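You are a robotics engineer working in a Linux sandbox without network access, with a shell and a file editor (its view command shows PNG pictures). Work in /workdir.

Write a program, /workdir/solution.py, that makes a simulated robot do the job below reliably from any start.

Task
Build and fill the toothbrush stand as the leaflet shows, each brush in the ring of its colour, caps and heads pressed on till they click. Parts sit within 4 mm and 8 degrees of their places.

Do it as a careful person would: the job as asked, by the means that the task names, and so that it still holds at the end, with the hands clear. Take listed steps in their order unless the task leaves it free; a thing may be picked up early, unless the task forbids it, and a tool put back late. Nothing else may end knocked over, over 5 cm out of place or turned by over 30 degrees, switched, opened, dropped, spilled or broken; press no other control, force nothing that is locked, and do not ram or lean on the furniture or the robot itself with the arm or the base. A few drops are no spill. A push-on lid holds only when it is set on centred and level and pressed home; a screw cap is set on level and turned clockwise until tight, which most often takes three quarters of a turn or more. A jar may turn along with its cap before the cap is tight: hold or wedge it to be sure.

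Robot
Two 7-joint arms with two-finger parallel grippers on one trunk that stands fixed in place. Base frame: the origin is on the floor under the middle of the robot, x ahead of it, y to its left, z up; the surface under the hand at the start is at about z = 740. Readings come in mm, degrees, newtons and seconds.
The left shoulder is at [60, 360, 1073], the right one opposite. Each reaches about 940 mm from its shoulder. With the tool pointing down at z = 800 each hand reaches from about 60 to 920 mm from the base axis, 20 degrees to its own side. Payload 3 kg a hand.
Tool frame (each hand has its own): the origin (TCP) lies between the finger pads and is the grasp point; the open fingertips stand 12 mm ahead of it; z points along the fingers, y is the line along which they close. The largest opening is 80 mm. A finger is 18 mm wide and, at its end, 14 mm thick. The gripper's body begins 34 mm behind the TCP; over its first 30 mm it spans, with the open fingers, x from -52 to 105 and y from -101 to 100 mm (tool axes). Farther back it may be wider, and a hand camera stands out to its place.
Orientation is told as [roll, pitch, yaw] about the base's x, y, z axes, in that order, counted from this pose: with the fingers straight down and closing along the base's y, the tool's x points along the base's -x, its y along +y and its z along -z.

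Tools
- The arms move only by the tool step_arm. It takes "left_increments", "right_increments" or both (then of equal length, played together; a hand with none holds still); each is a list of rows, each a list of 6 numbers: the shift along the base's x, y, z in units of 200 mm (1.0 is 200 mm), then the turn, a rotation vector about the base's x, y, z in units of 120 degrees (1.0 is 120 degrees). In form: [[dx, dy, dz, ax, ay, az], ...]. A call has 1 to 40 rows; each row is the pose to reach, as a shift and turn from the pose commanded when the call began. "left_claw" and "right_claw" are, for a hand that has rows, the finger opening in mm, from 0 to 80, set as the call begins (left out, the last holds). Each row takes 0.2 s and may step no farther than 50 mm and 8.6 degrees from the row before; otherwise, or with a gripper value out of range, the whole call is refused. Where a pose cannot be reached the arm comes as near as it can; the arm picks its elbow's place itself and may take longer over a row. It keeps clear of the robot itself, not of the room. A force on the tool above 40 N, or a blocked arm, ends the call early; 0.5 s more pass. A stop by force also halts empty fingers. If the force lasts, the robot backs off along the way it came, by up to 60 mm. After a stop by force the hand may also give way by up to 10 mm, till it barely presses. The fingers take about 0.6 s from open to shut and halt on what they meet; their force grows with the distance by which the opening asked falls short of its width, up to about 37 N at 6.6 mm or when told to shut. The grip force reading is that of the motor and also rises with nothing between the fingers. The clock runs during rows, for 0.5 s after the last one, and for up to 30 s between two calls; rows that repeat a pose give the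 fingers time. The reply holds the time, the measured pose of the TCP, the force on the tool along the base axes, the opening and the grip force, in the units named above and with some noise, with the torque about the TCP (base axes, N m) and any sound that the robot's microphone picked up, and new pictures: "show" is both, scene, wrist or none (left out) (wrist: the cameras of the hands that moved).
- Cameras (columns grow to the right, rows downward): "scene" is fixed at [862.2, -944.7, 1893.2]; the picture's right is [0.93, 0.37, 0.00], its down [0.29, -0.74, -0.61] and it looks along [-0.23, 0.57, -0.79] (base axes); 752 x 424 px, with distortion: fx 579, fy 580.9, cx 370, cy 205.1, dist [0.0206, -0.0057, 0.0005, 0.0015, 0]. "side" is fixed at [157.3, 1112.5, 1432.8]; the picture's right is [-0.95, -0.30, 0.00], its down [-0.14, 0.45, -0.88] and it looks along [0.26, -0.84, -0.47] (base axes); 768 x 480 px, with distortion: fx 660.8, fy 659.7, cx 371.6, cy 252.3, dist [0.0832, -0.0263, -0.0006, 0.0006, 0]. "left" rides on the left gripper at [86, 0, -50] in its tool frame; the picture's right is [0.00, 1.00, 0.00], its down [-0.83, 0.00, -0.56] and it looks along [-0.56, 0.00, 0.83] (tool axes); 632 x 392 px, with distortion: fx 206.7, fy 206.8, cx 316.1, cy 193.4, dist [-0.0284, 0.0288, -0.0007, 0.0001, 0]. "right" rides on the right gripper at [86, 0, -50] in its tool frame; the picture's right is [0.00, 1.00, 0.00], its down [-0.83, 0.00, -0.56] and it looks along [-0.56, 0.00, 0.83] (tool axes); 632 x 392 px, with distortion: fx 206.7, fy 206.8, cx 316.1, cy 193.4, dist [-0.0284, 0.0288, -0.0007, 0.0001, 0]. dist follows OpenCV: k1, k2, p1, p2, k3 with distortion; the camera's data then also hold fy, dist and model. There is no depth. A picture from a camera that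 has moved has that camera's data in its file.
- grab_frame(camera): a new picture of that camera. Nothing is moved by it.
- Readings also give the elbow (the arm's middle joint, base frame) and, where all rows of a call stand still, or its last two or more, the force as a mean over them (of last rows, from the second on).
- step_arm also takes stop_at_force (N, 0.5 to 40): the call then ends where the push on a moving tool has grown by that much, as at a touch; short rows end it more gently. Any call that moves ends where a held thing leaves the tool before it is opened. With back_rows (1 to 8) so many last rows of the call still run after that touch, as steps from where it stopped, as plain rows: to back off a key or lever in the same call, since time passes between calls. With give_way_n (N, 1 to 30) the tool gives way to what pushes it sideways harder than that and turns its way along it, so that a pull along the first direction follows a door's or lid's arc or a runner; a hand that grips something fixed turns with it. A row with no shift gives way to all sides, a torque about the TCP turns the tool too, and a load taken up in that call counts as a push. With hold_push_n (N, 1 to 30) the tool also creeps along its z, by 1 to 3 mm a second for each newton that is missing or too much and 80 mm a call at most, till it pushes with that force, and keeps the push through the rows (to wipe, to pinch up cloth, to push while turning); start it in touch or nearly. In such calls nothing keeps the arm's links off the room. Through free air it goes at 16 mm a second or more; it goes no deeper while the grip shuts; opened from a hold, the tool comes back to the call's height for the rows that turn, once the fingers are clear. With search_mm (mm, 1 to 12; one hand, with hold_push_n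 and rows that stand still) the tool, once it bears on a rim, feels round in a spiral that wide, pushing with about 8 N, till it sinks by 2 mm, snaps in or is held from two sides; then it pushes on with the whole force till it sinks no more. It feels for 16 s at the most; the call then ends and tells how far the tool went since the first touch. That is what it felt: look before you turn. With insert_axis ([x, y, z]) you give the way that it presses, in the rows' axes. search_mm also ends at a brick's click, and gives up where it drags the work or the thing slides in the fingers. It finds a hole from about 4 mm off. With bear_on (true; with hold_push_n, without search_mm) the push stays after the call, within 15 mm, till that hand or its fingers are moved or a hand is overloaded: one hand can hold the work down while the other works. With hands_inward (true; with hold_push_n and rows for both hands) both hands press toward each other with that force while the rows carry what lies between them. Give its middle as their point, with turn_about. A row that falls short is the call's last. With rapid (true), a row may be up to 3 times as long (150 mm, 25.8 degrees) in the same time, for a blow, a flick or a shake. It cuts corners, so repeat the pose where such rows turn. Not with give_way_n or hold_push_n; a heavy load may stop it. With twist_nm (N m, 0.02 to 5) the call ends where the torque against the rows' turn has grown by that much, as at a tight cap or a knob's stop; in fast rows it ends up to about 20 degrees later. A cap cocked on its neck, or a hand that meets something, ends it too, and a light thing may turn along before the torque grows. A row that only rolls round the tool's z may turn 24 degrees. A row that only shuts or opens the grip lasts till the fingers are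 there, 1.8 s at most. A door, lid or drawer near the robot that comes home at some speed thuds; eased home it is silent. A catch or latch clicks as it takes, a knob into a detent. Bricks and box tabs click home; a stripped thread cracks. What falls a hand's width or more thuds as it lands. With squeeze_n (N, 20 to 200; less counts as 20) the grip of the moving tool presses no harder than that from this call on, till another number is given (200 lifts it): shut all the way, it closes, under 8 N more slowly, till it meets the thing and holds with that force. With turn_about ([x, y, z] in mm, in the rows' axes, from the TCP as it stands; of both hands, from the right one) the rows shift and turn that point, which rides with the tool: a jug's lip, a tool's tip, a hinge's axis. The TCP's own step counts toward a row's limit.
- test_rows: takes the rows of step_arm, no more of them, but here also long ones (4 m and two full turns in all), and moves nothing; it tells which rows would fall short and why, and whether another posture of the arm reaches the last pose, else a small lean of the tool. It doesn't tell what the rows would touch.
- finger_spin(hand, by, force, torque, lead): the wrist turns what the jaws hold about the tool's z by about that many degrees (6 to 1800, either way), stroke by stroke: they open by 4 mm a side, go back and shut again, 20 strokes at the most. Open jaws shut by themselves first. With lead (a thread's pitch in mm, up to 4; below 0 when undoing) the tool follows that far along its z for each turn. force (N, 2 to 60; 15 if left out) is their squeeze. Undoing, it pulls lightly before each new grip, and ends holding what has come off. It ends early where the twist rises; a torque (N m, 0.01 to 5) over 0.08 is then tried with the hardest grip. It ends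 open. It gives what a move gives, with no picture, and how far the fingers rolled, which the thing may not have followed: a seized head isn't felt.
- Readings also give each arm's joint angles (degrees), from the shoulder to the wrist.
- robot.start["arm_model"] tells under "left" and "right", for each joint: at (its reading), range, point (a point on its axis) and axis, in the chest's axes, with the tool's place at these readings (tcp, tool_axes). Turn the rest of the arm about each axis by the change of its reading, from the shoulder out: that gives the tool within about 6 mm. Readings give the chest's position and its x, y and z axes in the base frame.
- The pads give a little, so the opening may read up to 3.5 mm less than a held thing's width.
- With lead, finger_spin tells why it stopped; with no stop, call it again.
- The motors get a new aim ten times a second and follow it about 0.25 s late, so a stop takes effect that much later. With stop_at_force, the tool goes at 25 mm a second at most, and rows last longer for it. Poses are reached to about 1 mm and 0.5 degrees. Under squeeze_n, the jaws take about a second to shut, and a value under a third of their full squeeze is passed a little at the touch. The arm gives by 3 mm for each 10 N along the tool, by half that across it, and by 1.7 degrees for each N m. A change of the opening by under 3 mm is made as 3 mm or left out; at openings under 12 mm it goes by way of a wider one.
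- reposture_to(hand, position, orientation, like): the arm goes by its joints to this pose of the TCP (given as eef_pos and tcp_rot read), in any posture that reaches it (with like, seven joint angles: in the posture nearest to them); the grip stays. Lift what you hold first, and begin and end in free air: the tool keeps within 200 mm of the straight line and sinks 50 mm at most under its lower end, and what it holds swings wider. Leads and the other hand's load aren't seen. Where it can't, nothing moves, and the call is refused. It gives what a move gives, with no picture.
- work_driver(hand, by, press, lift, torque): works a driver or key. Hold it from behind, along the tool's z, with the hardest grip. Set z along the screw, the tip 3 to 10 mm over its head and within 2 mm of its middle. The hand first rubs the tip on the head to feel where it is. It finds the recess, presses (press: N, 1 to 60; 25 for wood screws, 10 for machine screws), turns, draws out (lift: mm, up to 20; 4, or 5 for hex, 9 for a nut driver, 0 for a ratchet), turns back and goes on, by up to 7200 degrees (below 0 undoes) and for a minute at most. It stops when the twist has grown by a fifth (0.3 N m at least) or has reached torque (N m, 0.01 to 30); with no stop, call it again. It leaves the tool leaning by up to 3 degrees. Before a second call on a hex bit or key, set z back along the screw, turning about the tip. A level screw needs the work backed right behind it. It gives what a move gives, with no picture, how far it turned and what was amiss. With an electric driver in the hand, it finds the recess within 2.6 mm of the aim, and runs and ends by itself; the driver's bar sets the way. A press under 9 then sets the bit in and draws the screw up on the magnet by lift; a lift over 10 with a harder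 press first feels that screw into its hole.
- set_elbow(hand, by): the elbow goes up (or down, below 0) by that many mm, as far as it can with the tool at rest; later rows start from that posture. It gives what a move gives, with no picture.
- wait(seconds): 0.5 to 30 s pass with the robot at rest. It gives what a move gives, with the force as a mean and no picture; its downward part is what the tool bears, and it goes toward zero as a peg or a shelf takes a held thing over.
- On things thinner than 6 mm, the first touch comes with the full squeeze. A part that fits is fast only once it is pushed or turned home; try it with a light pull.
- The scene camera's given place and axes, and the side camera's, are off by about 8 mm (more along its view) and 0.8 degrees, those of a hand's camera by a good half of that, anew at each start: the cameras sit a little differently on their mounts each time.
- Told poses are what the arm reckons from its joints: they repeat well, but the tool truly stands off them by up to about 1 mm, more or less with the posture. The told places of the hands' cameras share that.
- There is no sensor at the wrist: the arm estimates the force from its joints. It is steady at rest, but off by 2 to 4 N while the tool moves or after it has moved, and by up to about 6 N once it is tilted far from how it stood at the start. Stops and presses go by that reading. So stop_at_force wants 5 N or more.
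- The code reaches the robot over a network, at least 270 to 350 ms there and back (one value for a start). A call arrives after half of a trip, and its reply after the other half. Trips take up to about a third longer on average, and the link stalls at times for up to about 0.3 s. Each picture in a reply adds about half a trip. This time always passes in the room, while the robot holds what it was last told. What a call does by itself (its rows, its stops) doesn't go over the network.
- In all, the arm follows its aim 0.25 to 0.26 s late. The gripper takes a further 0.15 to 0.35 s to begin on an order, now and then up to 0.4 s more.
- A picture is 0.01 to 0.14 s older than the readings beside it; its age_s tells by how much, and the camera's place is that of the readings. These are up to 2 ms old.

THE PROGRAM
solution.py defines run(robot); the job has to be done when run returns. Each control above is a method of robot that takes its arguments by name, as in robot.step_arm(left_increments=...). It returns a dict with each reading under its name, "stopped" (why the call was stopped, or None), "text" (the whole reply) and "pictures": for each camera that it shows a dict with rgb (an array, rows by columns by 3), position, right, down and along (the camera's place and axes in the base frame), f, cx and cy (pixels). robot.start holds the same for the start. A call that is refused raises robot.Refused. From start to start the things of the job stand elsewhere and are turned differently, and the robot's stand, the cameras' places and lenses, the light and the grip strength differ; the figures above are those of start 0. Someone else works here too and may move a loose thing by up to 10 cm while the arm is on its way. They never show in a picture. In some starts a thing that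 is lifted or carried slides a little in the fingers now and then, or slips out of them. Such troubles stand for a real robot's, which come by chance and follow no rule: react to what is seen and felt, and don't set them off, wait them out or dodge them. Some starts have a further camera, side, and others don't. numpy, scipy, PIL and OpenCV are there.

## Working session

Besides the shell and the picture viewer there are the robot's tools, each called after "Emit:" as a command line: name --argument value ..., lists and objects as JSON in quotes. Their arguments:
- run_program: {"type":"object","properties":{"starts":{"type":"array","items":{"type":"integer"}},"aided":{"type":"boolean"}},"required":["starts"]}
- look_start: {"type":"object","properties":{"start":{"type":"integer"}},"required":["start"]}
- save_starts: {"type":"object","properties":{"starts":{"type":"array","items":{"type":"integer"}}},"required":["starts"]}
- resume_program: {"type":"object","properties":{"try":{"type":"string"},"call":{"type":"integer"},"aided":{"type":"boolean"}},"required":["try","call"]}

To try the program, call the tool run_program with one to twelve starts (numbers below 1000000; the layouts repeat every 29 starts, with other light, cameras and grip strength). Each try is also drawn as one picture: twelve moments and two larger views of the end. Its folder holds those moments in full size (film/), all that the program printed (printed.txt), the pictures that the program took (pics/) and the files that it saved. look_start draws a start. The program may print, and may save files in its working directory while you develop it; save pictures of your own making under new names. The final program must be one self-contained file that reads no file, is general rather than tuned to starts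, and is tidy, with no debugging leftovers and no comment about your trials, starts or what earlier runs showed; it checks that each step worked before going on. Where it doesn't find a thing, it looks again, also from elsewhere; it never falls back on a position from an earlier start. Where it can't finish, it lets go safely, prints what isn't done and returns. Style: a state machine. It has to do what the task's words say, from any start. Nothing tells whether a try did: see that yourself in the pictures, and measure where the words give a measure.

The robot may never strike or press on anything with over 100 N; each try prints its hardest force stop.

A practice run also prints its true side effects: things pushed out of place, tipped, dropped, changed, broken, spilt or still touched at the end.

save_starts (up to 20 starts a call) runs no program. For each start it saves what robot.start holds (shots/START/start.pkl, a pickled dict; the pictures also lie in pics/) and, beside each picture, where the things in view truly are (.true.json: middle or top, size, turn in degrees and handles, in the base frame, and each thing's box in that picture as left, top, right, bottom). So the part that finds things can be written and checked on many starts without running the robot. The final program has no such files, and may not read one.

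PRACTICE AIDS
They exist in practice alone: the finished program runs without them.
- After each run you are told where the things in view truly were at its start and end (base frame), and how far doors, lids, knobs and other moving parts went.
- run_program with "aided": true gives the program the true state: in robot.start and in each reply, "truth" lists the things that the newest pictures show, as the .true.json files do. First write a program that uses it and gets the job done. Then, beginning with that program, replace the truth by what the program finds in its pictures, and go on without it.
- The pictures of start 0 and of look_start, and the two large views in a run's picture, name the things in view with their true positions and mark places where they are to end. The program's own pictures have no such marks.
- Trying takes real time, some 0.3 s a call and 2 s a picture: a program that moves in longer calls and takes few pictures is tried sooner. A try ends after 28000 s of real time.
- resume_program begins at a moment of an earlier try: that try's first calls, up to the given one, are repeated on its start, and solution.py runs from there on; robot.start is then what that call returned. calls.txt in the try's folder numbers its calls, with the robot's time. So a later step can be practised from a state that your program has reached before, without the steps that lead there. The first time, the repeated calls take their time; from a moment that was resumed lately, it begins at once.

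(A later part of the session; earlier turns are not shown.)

View /workdir/w/a.png

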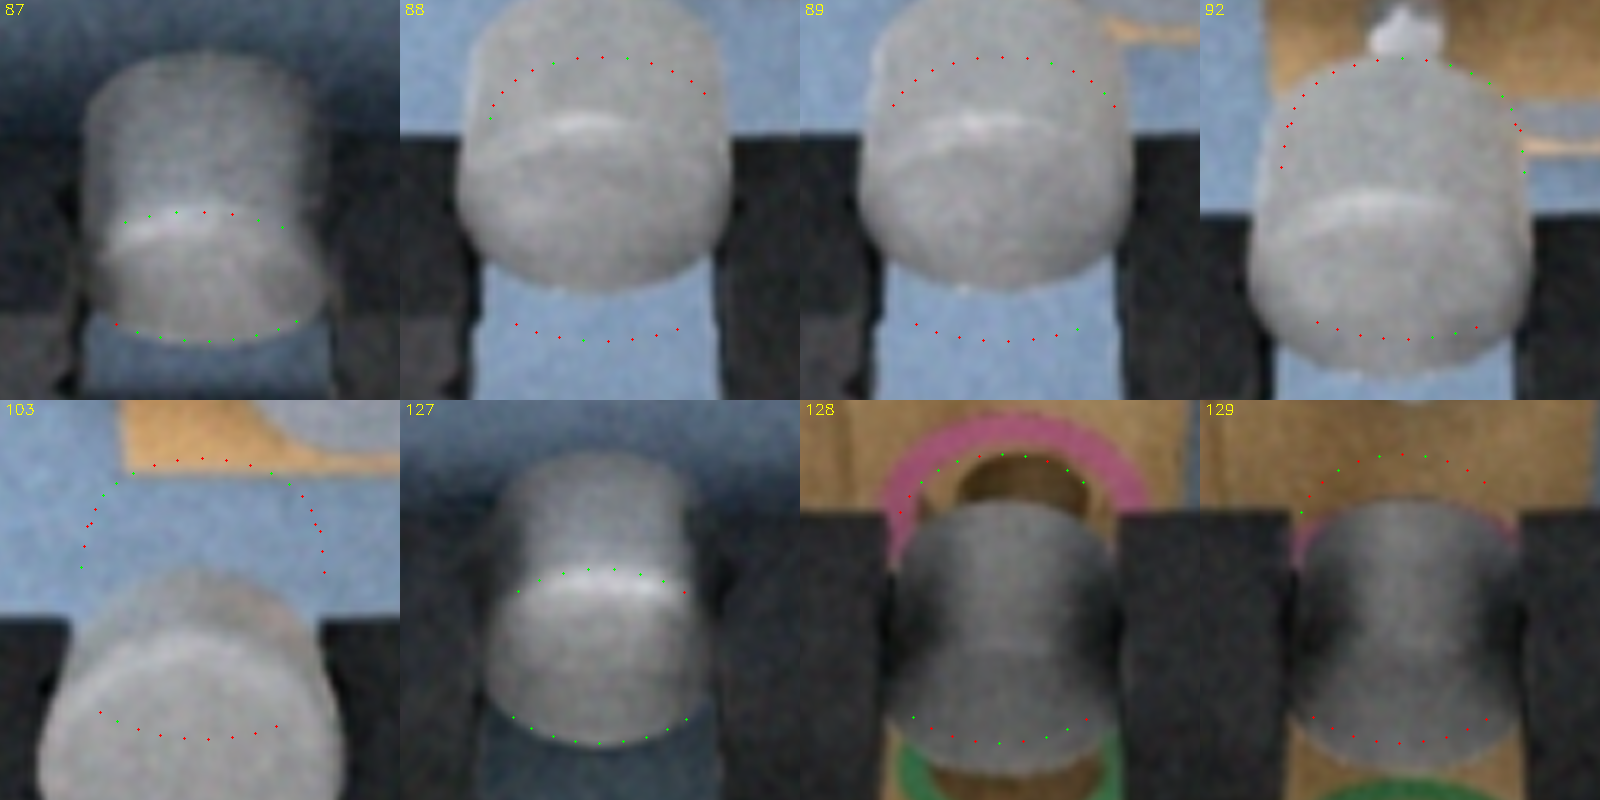

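```bash
cd /workdir/w; wc -l p/*; cat p/10_model* p/20_vision*
```

```text
  323 p/10_model.py
  284 p/20_vision.py
  233 p/30_search.py
  240 p/40_arm.py
  207 p/50_plan.py
  575 p/60_job.py
 1862 total
"""Builds the toothbrush stand and fills it, guided by the two hand cameras.

Every part has a model made of convex solids. The same models serve to find the parts
in the pictures, to fit their poses to the pictures' edges and to keep the hands clear.
Lengths are in mm, angles in degrees, forces in N.
"""
import collections
import contextlib
import copy
import functools
import heapq
import itertools
import math

import cv2
import numpy as np
from scipy.spatial.transform import Rotation

TABLE = 740.0
UP = np.array([0.0, 0.0, 1.0])


# ----------------------------------------------------------------------------- geometry

def turn(axis, angle):
    return Rotation.from_euler(axis, angle, degrees=True).as_matrix()


def from_vector(vector):
    return Rotation.from_rotvec(vector, degrees=True).as_matrix()


def to_vector(matrix):
    return Rotation.from_matrix(matrix).as_rotvec(degrees=True)


def wrap(angle, period=360.0):
    return (angle + period / 2) % period - period / 2


def length(vector):
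    return np.linalg.norm(vector, axis=-1)


def unit(vector):
    return vector / np.maximum(length(vector), 1e-9)[..., None]


def grid(*axes):
    return np.stack(np.meshgrid(*axes, indexing='ij'), -1).reshape(-1, len(axes))


def spaced(low, high, step):
    """The middles of equal steps of at most that length from low to high."""
    count = max(1, int(np.ceil((high - low) / step)))
    return low + (np.arange(count) + 0.5) * (high - low) / count


class Pose:
    def __init__(self, p=(0, 0, 0), R=np.eye(3)):
        self.p, self.R = np.array(p, float), np.array(R, float)

    def __mul__(self, other):
        return Pose(self.apply(other.p), self.R @ other.R)

    def inverse(self):
        return Pose(-self.R.T @ self.p, self.R.T)

    def apply(self, points):
        return np.asarray(points, float) @ self.R.T + self.p

    def local(self, points):
        return (np.asarray(points, float) - self.p) @ self.R

    def shifted(self, shift):
        return Pose(self.p + shift, self.R)

    def raised(self, height):
        return self.shifted(UP * height)

    @property
    def yaw(self):
        return np.degrees(np.arctan2(self.R[1, 0] - self.R[0, 1], self.R[0, 0] + self.R[1, 1]))

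    @property
    def lean(self):
        return np.degrees(np.arccos(np.clip(self.R[2, 2], -1, 1)))


def upright(x, y, z, yaw=0.0):
    return Pose((x, y, z), turn('z', yaw))


# ------------------------------------------------------------------------------- models

PAINTS = {
    'table': (93, 110, 130), 'wood': (132, 107, 74), 'hole': (67, 51, 32), 'white': (162, 162, 162),
    'grey': (103, 108, 116), 'dark': (38, 41, 45), 'steel': (112, 113, 116), 'yellow': (160, 135, 35),
    'teal': (38, 114, 118), 'pink': (132, 72, 98), 'green': (48, 102, 65), 'blue': (36, 64, 118),
    'orange': (140, 84, 30), 'pale': (135, 143, 152), 'unknown': (90, 90, 90)}
PAINT = {name: index for index, name in enumerate(PAINTS)}
RGB = np.array(list(PAINTS.values()), float)
VAGUE = tuple(PAINT[name] for name in ('pale', 'unknown', 'steel', 'hole'))
COLOURS = ('pink', 'green', 'blue', 'orange')


class Solid:
    """A convex piece along its own z: a cone frustum with end radii a and b, or a box
    with half sides a and b. soft tells how far rounding draws in the edges at its two ends."""

    def __init__(self, is_round, z0, z1, a, b, paint, pose, soft):
        self.is_round, self.z0, self.z1, self.a, self.b, self.soft = is_round, z0, z1, a, b, soft
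        self.paint, self.pose, self.flat = PAINT[paint], pose, z1 - z0 < 0.2
        if is_round:
            angle = np.arange(24) * np.pi / 12
            slope = (a - b) / (z1 - z0)
            sides = np.c_[np.cos(angle), np.sin(angle), np.full(24, slope)]
            limits = np.full(24, a * np.cos(np.pi / 24) + slope * z0)
        else:
            sides, limits = np.array([[1, 0, 0], [-1, 0, 0], [0, 1, 0], [0, -1, 0]]), [a, a, b, b]
        normals = np.vstack([UP, -UP, sides])
        self.normals = unit(normals) @ pose.R.T
        self.limits = np.r_[z1, -z0, limits] / length(normals) + self.normals @ pose.p
        self.centre = pose.apply((0, 0, (z0 + z1) / 2))
        self.radius = np.hypot(max(a, b) if is_round else np.hypot(a, b), (z1 - z0) / 2)

    def entry(self, eye, rays):
        """How far each ray runs to the solid (infinite if it misses), and the face it meets."""
        rate = rays @ self.normals.T
        reach = (self.limits - self.normals @ eye) / np.where(np.abs(rate) < 1e-9, 1e-9, rate)
        inward = np.where(rate <= -1e-9, reach, -np.inf)
        near, far = inward.max(1), np.where(rate > -1e-9, reach, np.inf).min(1)
        return np.where((near < far) & (near > 0), near, np.inf), self.normals[inward.argmax(1)]

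    def distance(self, points):
        x, y, z = self.pose.local(points).T
        height = np.maximum(z - self.z1, self.z0 - z)
        if self.is_round:
            gaps = np.c_[np.hypot(x, y) - np.interp(z, [self.z0, self.z1], [self.a, self.b]), height]
        else:
            gaps = np.c_[np.abs(x) - self.a, np.abs(y) - self.b, height]
        return length(np.maximum(gaps, 0)) + np.minimum(gaps.max(1), 0)

    def creases(self):
        """Points on the solid's edges, the edges' directions, and the shifts that rounding gives them."""
        step = np.clip(self.radius / 6, 1.5, 6)
        ends = [(self.z1, self.b, self.soft[1], -1)] + ([] if self.flat else [(self.z0, self.a, self.soft[0], 1)])
        rows = []
        for z, radius, soft, inward in ends:
            if self.is_round:
                for angle in spaced(0, 2 * np.pi, min(step, 2.5) / radius):
                    c, s = np.cos(angle), np.sin(angle)
                    rows.append((radius * c, radius * s, z, -s, c, 0, -soft * c, -soft * s, soft * inward))
                continue
            for side in (-1, 1):
                rows += [(x, side * self.b, z, 1, 0, 0, 0, -soft * side, soft * inward)
                         for x in spaced(1 - self.a, self.a - 1, min(step, self.a / 4))]
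                rows += [(side * self.a, y, z, 0, 1, 0, -soft * side, 0, soft * inward)
                         for y in spaced(1 - self.b, self.b - 1, min(step, self.b / 4))]
        if not self.is_round and self.z1 - self.z0 > 5:
            rows += [(x * self.a, y * self.b, z, 0, 0, 1, -x * self.soft[1], -y * self.soft[1], 0)
                     for x, y, z in grid([-1, 1], [-1, 1], spaced(self.z0 + 1, self.z1 - 1, step))]
        points, ways, shifts = np.split(np.array(rows, float), 3, 1)
        return self.pose.apply(points), ways @ self.pose.R.T, shifts @ self.pose.R.T

    def outline(self, eye):
        """The creases and, of a round solid, the two lines of its silhouette as seen from eye."""
        points, ways, shifts = ([part] for part in self.creases)
        x, y, z = self.pose.local(eye)
        slope = (self.b - self.a) / (self.z1 - self.z0)
        ratio = (self.a + slope * (z - self.z0)) / max(np.hypot(x, y), 1e-6)
        if self.is_round and not self.flat and abs(ratio) < 0.95:
            heights = spaced(self.z0, self.z1, 2.0)
            for side in (-1, 1):
                angle = np.arctan2(y, x) + side * np.arccos(ratio)
                out = np.array([np.cos(angle), np.sin(angle), 0])
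                radii = self.a + slope * (heights - self.z0)
                points.append(self.pose.apply(radii[:, None] * out + heights[:, None] * UP))
                ways.append(np.tile(self.pose.R @ unit(out * slope + UP), (len(heights), 1)))
                shifts.append(np.zeros((len(heights), 3)))
        return np.vstack(points), np.vstack(ways), np.vstack(shifts)

    def moved(self, pose):
        return Solid(self.is_round, self.z0, self.z1, self.a, self.b, list(PAINTS)[self.paint],
                     pose * self.pose, self.soft)


def rod(z0, z1, r0, r1, paint, x=0.0, y=0.0, R=np.eye(3), z=0.0, soft=(0, 0)):
    return Solid(True, z0, z1, r0, r1, paint, Pose((x, y, z), R), soft)


def box(z0, z1, half_x, half_y, paint, x=0.0, y=0.0, R=np.eye(3), z=0.0, soft=(0, 0)):
    return Solid(False, z0, z1, half_x, half_y, paint, Pose((x, y, z), R), soft)


def disc(z, radius, paint, x=0.0, y=0.0):
    return rod(z, z + 0.05, radius, radius, paint, x, y)


RINGS = dict(zip(COLOURS, (-78.0, -26.0, 26.0, 78.0)))
TO_FRONT = turn('x', 90)


def model(kind, colour='white'):
    """The solids of a thing, in its own frame: the origin under its middle, its front towards -y."""
    if kind == 'base':
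        return ([box(0, 18, 140, 72, 'wood'), disc(18, 16, 'hole', -28, -36), disc(18, 12.5, 'hole', 28, -36)]
                + [disc(18, 13.5, 'hole', x, 40) for x in RINGS.values()]
                + [box(18, 18.05, 6, 22.9, 'hole', x, 40) for x in (-122, 122)]
                + [rod(18, 27.8, 23.6, 21.7, 'grey', x, -36, soft=(0, 0.7)) for x in (-96, 96)])
    if kind == 'shelf':
        return ([box(0, 10, 136, 22, 'wood', soft=(0.1, 0.1))] + [disc(10, 4.6, 'hole', x) for x in (-122, 122)]
                + [disc(10.2, 19, ring, x) for ring, x in RINGS.items()]
                + [disc(10.25, 13.7, 'hole', x) for x in RINGS.values()])
    if kind == 'handle':
        return [rod(0, 14.2, 12.6, 12.6, 'white', soft=(0.6, 0)), rod(14.2, 92.1, 12.7, 12.8, colour),
                rod(92.1, 103.8, 12.8, 11.8, 'white'), rod(103.8, 112.5, 11.8, 8.2, 'white'),
                rod(112.5, 128, 2.3, 2.3, 'steel'), rod(11, 12.9, 4.55, 4.55, 'white', z=82.3, R=TO_FRONT)]
    if kind == 'head':
        tufts = [rod(3.5, 10, 1.15, 1.15, colour, 4.4 * np.cos(angle), z=57.5 + 4.4 * np.sin(angle), R=TO_FRONT)
                 for angle in np.radians(range(36, 360, 72))]
        return [rod(0, 17.4, 7.35, 7.6, colour, soft=(0.15, 0)), rod(17.4, 30.5, 7.6, 4.2, 'white'),
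                rod(30.5, 54, 4.2, 3.5, 'white'), rod(-1.4, 3.5, 6.5, 6.5, 'white', z=57.4, R=TO_FRONT),
                rod(3.5, 9.9, 4.2, 4.2, 'pale', z=57.5, R=TO_FRONT)] + tufts
    return {
        'board': lambda: [box(0, 58, 5, 22, 'wood', soft=(0.2, 0.2)), rod(58, 78, 4.1, 4.1, 'steel', soft=(0, 0.4))],
        'cap': lambda: [rod(0, 14, 9.6, 10.1, 'white', soft=(0.3, 0.45)), disc(-0.05, 4.3, 'grey')],
        'cup': lambda: [rod(0, 70, 26.5, 22.4, 'white', soft=(-0.3, 0.55))],
        'timer': lambda: [rod(0, 16.1, 11.8, 11.8, 'yellow', soft=(0.7, 0)), rod(16.1, 22.8, 8.3, 8.3, 'pink'),
                          rod(22.8, 28.6, 8.3, 5.7, 'pink'), rod(56.9, 68, 11.8, 11.8, 'yellow', soft=(0, 0.2))],
        'dispenser': lambda: [rod(0, 78, 15.1, 15.1, 'pale', soft=(0.4, 0)), rod(78, 97.7, 15, 14.4, 'teal', soft=(0, 0.45))],
        'holder': lambda: [box(0, 17, 55, 34, 'dark')],
        'rack': lambda: [box(0, 6, 99.5, 44, 'dark'), box(6, 25, 99.5, 22, 'dark', 0, 22)],
        'rest': lambda: [box(0, 6.2, 119, 25, 'dark')] + [box(6.2, 17, 5, 25, 'dark', x) for x in (-52, 52)],
        'leaflet': lambda: [box(0, 330, 210, 1, 'white', R=turn('x', -30))],
    }[kind]()


class Thing:
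    def __init__(self, kind, pose, colour='white', solids=None):
        self.kind, self.colour, self.pose, self.height = kind, colour, pose, pose.p[2]
        self.solids = solids or model(kind, colour)
        self.middle = np.mean([solid.centre for solid in self.solids], 0)
        self.radius = max(length(solid.centre - self.middle) + solid.radius for solid in self.solids)
        self.group = [self]

    def __str__(self):
        return self.kind if self.colour == 'white' else f'{self.colour} {self.kind}'

    @property
    def centre(self):
        return self.pose.apply(self.middle)

    def skeleton(self):
        return np.vstack([solid.creases[0] for solid in self.solids if not solid.flat])

    @property
    def points(self):
        return self.pose.apply(self.skeleton)

    def distance(self, points):
        local = self.pose.local(points)
        return np.min([solid.distance(local) for solid in self.solids if not solid.flat], 0)

    def clearance(self, others, enough=25.0):
        """The smallest gap to other things; no more than enough is told."""
        own = self.points
        low, high, least = own.min(0) - enough, own.max(0) + enough, enough
        for other in others:
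            if other is self or length(other.centre - self.centre) > other.radius + self.radius + enough:
                continue
            theirs = other.points
            near = theirs[((theirs > low) & (theirs < high)).all(1)]
            mine = own[((own > theirs.min(0) - enough) & (own < theirs.max(0) + enough)).all(1)]
            for thing, points in ((self, near), (other, mine)):
                if len(points):
                    least = min(least, thing.distance(points).min())
        return least

    def level(self):
        """Stands the thing upright at the height of what bears it, where that is known."""
        if self.height is not None:
            self.pose = upright(*self.pose.p[:2], self.height, self.pose.yaw)

    def join(self, group):
        """Leaves the things it stood with and stands with these from now on."""
        self.group.remove(self)
        self.group = group
        group.append(self)

    def carry_to(self, pose):
        """Moves the thing together with those it stands with."""
        change = pose * self.pose.inverse()
        for member in self.group:
            member.pose = change * member.pose


def within(eye, rays, centre, radius):
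    """Which of the rays (unit vectors) pass through that ball."""
    offset = centre - eye
    return rays @ offset > np.sqrt(max(offset @ offset - radius ** 2, 0)) if length(offset) > radius \
        else np.ones(len(rays), bool)


def cast(things, eye, rays):
    """What each ray meets first: its distance, paint, surface normal and the thing's index."""
    depth = np.where(rays[:, 2] < -1e-3, (TABLE - 0.01 - eye[2]) / np.minimum(rays[:, 2], -1e-3), 1e5)
    paint, owner = np.full(len(rays), PAINT['table']), np.full(len(rays), -1)
    normal = np.tile(UP, (len(rays), 1))
    for index, thing in enumerate(things):
        near = np.flatnonzero(within(eye, rays, thing.centre, thing.radius))
        origin, ways = thing.pose.local(eye), rays[near] @ thing.pose.R
        for solid in thing.solids if len(near) else ():
            some = within(origin, ways, solid.centre, solid.radius)
            if some.any():
                reach, face = solid.entry(origin, ways[some])
                first = reach < depth[near[some]]
                hit = near[some][first]
                depth[hit], paint[hit], owner[hit] = reach[first], solid.paint, index
                normal[hit] = face[first] @ thing.pose.R.T
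    return depth, paint, normal, owner


# ------------------------------------------------------------------------------- vision

FINGER_OUTLINE = (((0, 14.5), 9.5, (0, 14.5), -7), ((7, 16), -6, (11, 26.5), -22), ((11, 26.5), -22, (11, 26.5), -36))
< truncated lines 337-344 >
...ape[:-1], *image.shape[2:])


def chroma(rgb):
    log = np.log(np.maximum(rgb, 0) + 12.0)
    return log[..., 0] - log[..., 1], log[..., 2] - log[..., 1], log.mean(-1)


def likeness(rgb):
    """For colours (..., 3), how likely each of the paints is, allowing for shade."""
    red, blue, light = (part[..., None] for part in chroma(rgb))
    paint_red, paint_blue, paint_light = (part.astype(np.float32) for part in chroma(RGB))
    spread = 0.06 + 0.13 * np.hypot(paint_red, paint_blue)
    shade = light - paint_light
    misfit = ((red - paint_red) ** 2 + (blue - paint_blue) ** 2) / spread ** 2 \
        + (shade / np.where(shade < 0, np.float32(0.33), np.float32(0.22))) ** 2
    return (1 + misfit / 8) ** -4


class Lens:
    """What is learnt of one hand camera: how it is off on its mount and the table's hue in it."""

    def __init__(self):
        self.mount, self.hue, self.gains = np.zeros(6), None, np.ones(3, np.float32)


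class View:
    """A picture of a hand camera, free of distortion and balanced on the table's colour."""

    def __init__(self, picture, tool, opening, lens, load=None):
        self.tool, self.opening, self.lens, self.offset = tool, opening, lens, np.zeros(3)
        self.load = [copy.copy(load)] if load else []
        self.told = Pose(picture['position'], np.array([picture[k] for k in ('right', 'down', 'along')]).T)
        self.focal = np.array([picture['f'], picture.get('fy', picture['f'])])
        self.centre = np.array([picture['cx'], picture['cy']])
        self.size = np.array(picture['rgb'].shape[1::-1])
        matrix = np.array([[self.focal[0], 0, self.centre[0]], [0, self.focal[1], self.centre[1]], [0, 0, 1]])
        source, _ = cv2.initUndistortRectifyMap(matrix, np.array(picture.get('dist', [0] * 5), float), None, matrix,
                                                tuple(self.size), cv2.CV_32FC2)
        self.inside = ((source > 2) & (source < self.size - 3)).all(-1)
        self.image = cv2.remap(picture['rgb'].astype(np.float32), source, None, cv2.INTER_CUBIC)
        self.update()
        self.balance()
        self.image = cv2.GaussianBlur(self.image * lens.gains, (0, 0), 0.6)

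    def update(self):
        """Takes over the latest corrections of the camera's place."""
        mount = self.lens.mount
        self.camera = (self.told * Pose(mount[:3], from_vector(mount[3:]))).shifted(self.offset)
        self.eye = self.camera.p
        hidden = (~self.inside).astype(np.uint8)
        for side, (near, z0, far, z1) in itertools.product((-1, 1), FINGER_OUTLINE):
            corners = [(x, side * (self.opening / 2 + y), z) for x in (-9.5, 9.5)
                       for span, z in ((near, z0), (far, z1)) for y in span]
            pixels = np.round(self.project(self.tool.apply(corners))).astype(np.int32)
            cv2.fillConvexPoly(hidden, cv2.convexHull(pixels), 1)
        hidden[-24:] = 1
        margin = 5 if mount.any() else 21
        self.usable = 1.0 - cv2.dilate(hidden, np.ones((margin, margin), np.uint8)).astype(np.float32)

    def balance(self):
        """Finds the gains that give the table, the bluest large surface in view, its usual colour."""
        pixels = grid(*(np.arange(4, size, 6) for size in self.size))
        colours = sample(self.image, pixels)[(sample(self.usable, pixels) > 0.5) & (self.rays(pixels)[:, 2] < -0.3)]
        red, blue, light = chroma(colours)
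        tint = blue - red
        if self.lens.hue is None:
            self.lens.hue = np.percentile(tint, 88, method='nearest')
            for _ in range(4):
                self.lens.hue = np.percentile(tint[np.abs(tint - self.lens.hue) < 0.06], 50, method='nearest')
        table = np.abs(tint - self.lens.hue) < 0.06
        if table.sum() > 100:
            lit = np.median(colours[table & (light >= np.median(light[table]))], 0)
            self.lens.gains = (RGB[PAINT['table']] / np.maximum(lit, 1)).astype(np.float32)

    def project(self, points):
        local = self.camera.local(points)
        return local[..., :2] / np.maximum(local[..., 2:], 1e-3) * self.focal + self.centre

    def rays(self, pixels):
        return unit(np.c_[(pixels - self.centre) / self.focal, np.ones(len(pixels))] @ self.camera.R.T)

    def shows(self, points):
        return sample(self.usable, np.clip(self.project(points), -9, 9999)) > 0.99

    def paints(self):
        """For each paint a picture of how surely a pixel shows it."""
        like = likeness(self.image)
        return np.moveaxis(like / (like.max(-1, keepdims=True) + 0.01), -1, 0).astype(np.float32).copy()

    def explained(self, things):
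        """A picture of how surely each pixel shows one of these things."""
        covered = {}
        for thing in things + self.load:
            for solid in thing.solids:
                points = thing.pose.apply(solid.creases[0])
                points = points[self.camera.local(points)[:, 2] > 20]
                if len(points) > 2:
                    mask = covered.setdefault(solid.paint, np.zeros(self.usable.shape, np.float32))
                    cv2.fillConvexPoly(mask, cv2.convexHull(np.round(self.project(points)).astype(np.int32)), 1)
        shares = [cv2.dilate(mask, np.ones((3, 3))) * self.paints[paint] for paint, mask in covered.items()]
        return np.clip(2 * np.max(shares, 0), 0, 1) if shares else np.float32(0)


class Edges:
    """The edges of a thing that a view should show, and the colour step across each.

    The hand shades what it holds and takes it before any background, so there any step counts.
    """

    def __init__(self, view, thing, scene):
        self.view, self.thing, self.any_step = view, thing, thing in view.load
        origin = thing.pose.local(view.eye)
        points, ways, shifts = (np.vstack(part) for part in zip(*(solid.outline(origin) for solid in thing.solids)))
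        seen = view.shows(thing.pose.apply(points))
        self.points, self.ways = points[seen], ways[seen]
        self.step, self.sides = np.zeros((0, 3)), np.zeros((2, 0), int)
        if not seen.any():
            return
        world, pixels, across = self.placed()
        scene = [thing] + [other for other in scene + view.load if other is not thing]
        probes = np.vstack([pixels, pixels - 1.3 * across, pixels + 1.3 * across])
        depth, paint, normal, owner = (part.reshape(3, len(pixels), *part.shape[1:])
                                       for part in cast(scene, view.eye, view.rays(probes)))
        distance = length(world - view.eye)
        colour = RGB[paint] * (0.64 + 0.36 * np.maximum(normal[..., 2:], 0))
        step, mean = colour[2] - colour[1], unit(colour[2] + colour[1])
        step -= 0.6 * mean * (step * mean).sum(1, keepdims=True)
        covered = ((owner[1:] != 0) & (depth[1:] < distance + 3)).any(0)
        keep = (depth[0] > distance - 1.5) & (owner[1:] == 0).any(0) & ~covered
        keep &= (owner[1] != owner[2]) | (paint[1] != paint[2]) if self.any_step else length(step) > 11
        keep &= (paint[1:] != PAINT['unknown']).all(0)
        self.points, self.ways = (points + shifts)[seen][keep], self.ways[keep]
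        self.step, self.sides = step[keep], paint[1:, keep]

    def placed(self):
        world = self.thing.pose.apply(self.points)
        pixels = self.view.project(world)
        along = unit(self.view.project(world + 0.1 * self.ways @ self.thing.pose.R.T) - pixels)
        return world, pixels, along[:, ::-1] * (1, -1)

    def measure(self, reach):
        """For each edge point: whether the picture has that edge within reach pixels, how far
        off it lies, the point, and the pixels by which it moves per mm."""
        world, pixels, across = self.placed()
        offsets = np.arange(-np.ceil(reach) - 1, np.ceil(reach) + 1.1, 0.5)
        line = pixels[:, None] + offsets[:, None] * across[:, None]
        profile = sample(self.view.image, line)
        rise, offsets = profile[:, 2:] - profile[:, :-2], offsets[1:-1]
        slope = length(rise) if self.any_step else (rise * unit(self.step)[:, None]).sum(2)
        size = np.full(len(line), 60.0) if self.any_step else length(self.step)
        before, at, after = slope[:, :-2], slope[:, 1:-1], slope[:, 2:]
        peaks = (at >= before) & (at > after) & (sample(self.view.usable, line[:, 2:-2]) > 0.99)
        merit = np.minimum(at, 0.35 * size[:, None]) / (1 + (offsets[1:-1] / reach) ** 2 * 1.5)
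        rows, best = np.arange(len(at)), np.where(peaks, merit, 0).argmax(1)
        before, at, after = before[rows, best], at[rows, best], after[rows, best]
        found = peaks[rows, best] & (at > np.maximum(2.5, 0.07 * size))
        gap = offsets[best + 1] + 0.25 * (before - after) / np.minimum(before - 2 * at + after, -1e-6)
        local = self.view.camera.local(world)
        scaled = across * self.view.focal
        rate = np.c_[scaled, -(scaled * local[:, :2]).sum(1) / local[:, 2]] / local[:, 2:]
        return found, gap, world, rate @ self.view.camera.R.T

    def matched(self):
        """Which edge points the picture bears out, in place and in colour."""
        if not len(self.points):
            return np.zeros(0, bool)
        found, gap, _, _ = self.measure(2)
        if self.any_step:
            return found & (np.abs(gap) < 1.0)
        _, pixels, across = self.placed()
        like = likeness(sample(self.view.image, pixels + np.array([-2.0, 2.0])[:, None, None] * across))
        fitting = np.take_along_axis(like, self.sides[..., None], 2)[..., 0] > 0.1 * like.max(2)
        return found & (np.abs(gap) < 1.3) & fitting.any(0)


def quality(views, thing, scene):
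    """The share of a thing's edge points that the views bear out, and their number."""
    matched = np.concatenate([Edges(view, thing, scene).matched() for view in views])
    return matched.sum() / (len(matched) + 4), len(matched)


# How far a thing may be off along x, y, z and round them, by what is known of it.
STANDING = (30, 30, 0.01, 0.01, 0.01, 10)
TUMBLED = (30, 30, 3, 5, 5, 10)
ASKEW = (3, 3, 2, 2, 2, 2)
STAND = (3, 3, 0.7, 0.05, 0.05, 1)
CLOSE_UP = (3, 3, 0.15, 0.05, 0.05, 0.3)
GUIDED = (0.5, 0.5, 0.2, 0.3, 0.3, 0.3)


def adjust(views, freedoms, scene, reaches=(5, 3, 2, 1.5), frame=None, calibrate=False):
    """Fits the poses of things to the views' edges, and the cameras' mounts too if asked.

    freedoms tells for each thing how far it may be off along x, y, z and round them: in the
    axes and about the origin of frame, or else in the room's axes about the thing's foot.
    """
    things = list(freedoms)
    lenses = list(dict.fromkeys(view.lens for view in views)) if calibrate else []
    spreads = np.concatenate([freedoms[thing] for thing in things] + [(6, 6, 6, 1, 1, 1)] * len(lenses)
                             + [(0.3, 0.3, 0.3)] * (len(views) * calibrate))
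    frames = {thing: frame or Pose(thing.pose.p) for thing in things}
    total = np.zeros(len(spreads))
    for stage, reach in enumerate(reaches):
        if stage % 2 == 0:
            sets = [Edges(view, thing, scene) for view in views for thing in things]
        blocks = []
        for edges in (edges for edges in sets if len(edges.points)):
            view, axes = edges.view, frames[edges.thing]
            found, gap, world, rate = edges.measure(reach)
            columns = [6 * things.index(edges.thing) + np.arange(6)]
            slopes = [rate @ axes.R, np.radians(np.cross(world - axes.p, rate)) @ axes.R]
            if calibrate:
                columns += [6 * (len(things) + lenses.index(view.lens)) + np.arange(6),
                            6 * (len(things) + len(lenses)) + 3 * views.index(view) + np.arange(3)]
                slopes += [-rate @ view.camera.R, -np.radians(np.cross(world - view.eye, rate)) @ view.camera.R, -rate]
            blocks.append((np.concatenate(columns), np.hstack(slopes)[found], gap[found]))
        change = np.zeros(len(spreads))
        for scale in reach * np.array([0.5, 0.35, 0.25, 0.2, 0.2]):
            system, right = np.diag(spreads ** -2.0), -total * spreads ** -2.0
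            for columns, slopes, gap in blocks:
                weight = 1 / (1 + ((gap - slopes @ change[columns]) / scale) ** 2) / (0.5 + scale) ** 2
                system[np.ix_(columns, columns)] += slopes.T @ (slopes * weight[:, None])
                right[columns] += slopes.T @ (gap * weight)
            change = np.linalg.solve(system, right)
        total += change
        for thing, twist in zip(things, change[:6 * len(things)].reshape(-1, 6)):
            axes = frames[thing]
            thing.pose = axes * Pose(twist[:3], from_vector(twist[3:])) * axes.inverse() * thing.pose
            frames[thing] = axes.shifted(axes.R @ twist[:3])
        if calibrate:
            rest = change[6 * len(things):]
            for lens, twist in zip(lenses, rest[:6 * len(lenses)].reshape(-1, 6)):
                lens.mount = lens.mount + twist
            for view, shift in zip(views, rest[6 * len(lenses):].reshape(-1, 3)):
                view.offset = view.offset + shift
                view.update()


def shifted_in_hand(views, scene, knocked):
    """The held part's pose if the views show that it has slid between the pads, or else None.

    The camera rides with the part, so the two pictures differ only in their background; the later counts twice.
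    A part that has been knocked against something is more likely to have swung round the pads.
    A cap is too short for a swing to show.
    """
    load, tool = views[-1].load[0], views[-1].tool
    start, twins = load.pose, [copy.copy(views[-1]) for _ in range(3)]
    twins[0].image = views[0].image

    def support():
        sets = [edges for edges in (Edges(twin, load, scene) for twin in twins) if len(edges.points)]
        matched = np.concatenate([edges.matched()[np.abs(edges.placed()[2][:, 1]) > 0.6] for edges in sets] + [[]])
        return matched.sum() / (len(matched) + 8)

    def fitted(pose, freedom):
        load.pose = pose
        adjust(twins, {load: freedom}, scene, (4, 3, 2, 1.5), frame=Pose(tool.p, stance(heading(tool))))
        return support(), load.pose

    before = twins[0].project(load.points)
    results = [fitted(start.raised(-drop), (0.02, 0.02, 3, 0.02, 0.02, 0.02)) for drop in np.arange(-2.5, 13, 2.5)]
    for swing, drop in itertools.product(range(-12, 13, 4), (-2, 1, 5)) if load.kind != 'cap' else ():
        share, pose = fitted((tool * Pose(R=turn('y', swing)) * tool.inverse() * start).raised(-drop),
                             (0.2, 0.02, 3, 0.02, 3, 0.02))
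        results.append((share - (0.04 if knocked else 0.1), pose))
    share, best = max(results, key=lambda result: result[0])
    load.pose = start
    moved = np.percentile(length(twins[0].project(best.apply(load.skeleton)) - before), 80)
    matters = length((best.p - start.p) * (2, 2, 1)) > 1.6
    return best if matters and moved > 2.0 and share > support() + 0.06 else None
```

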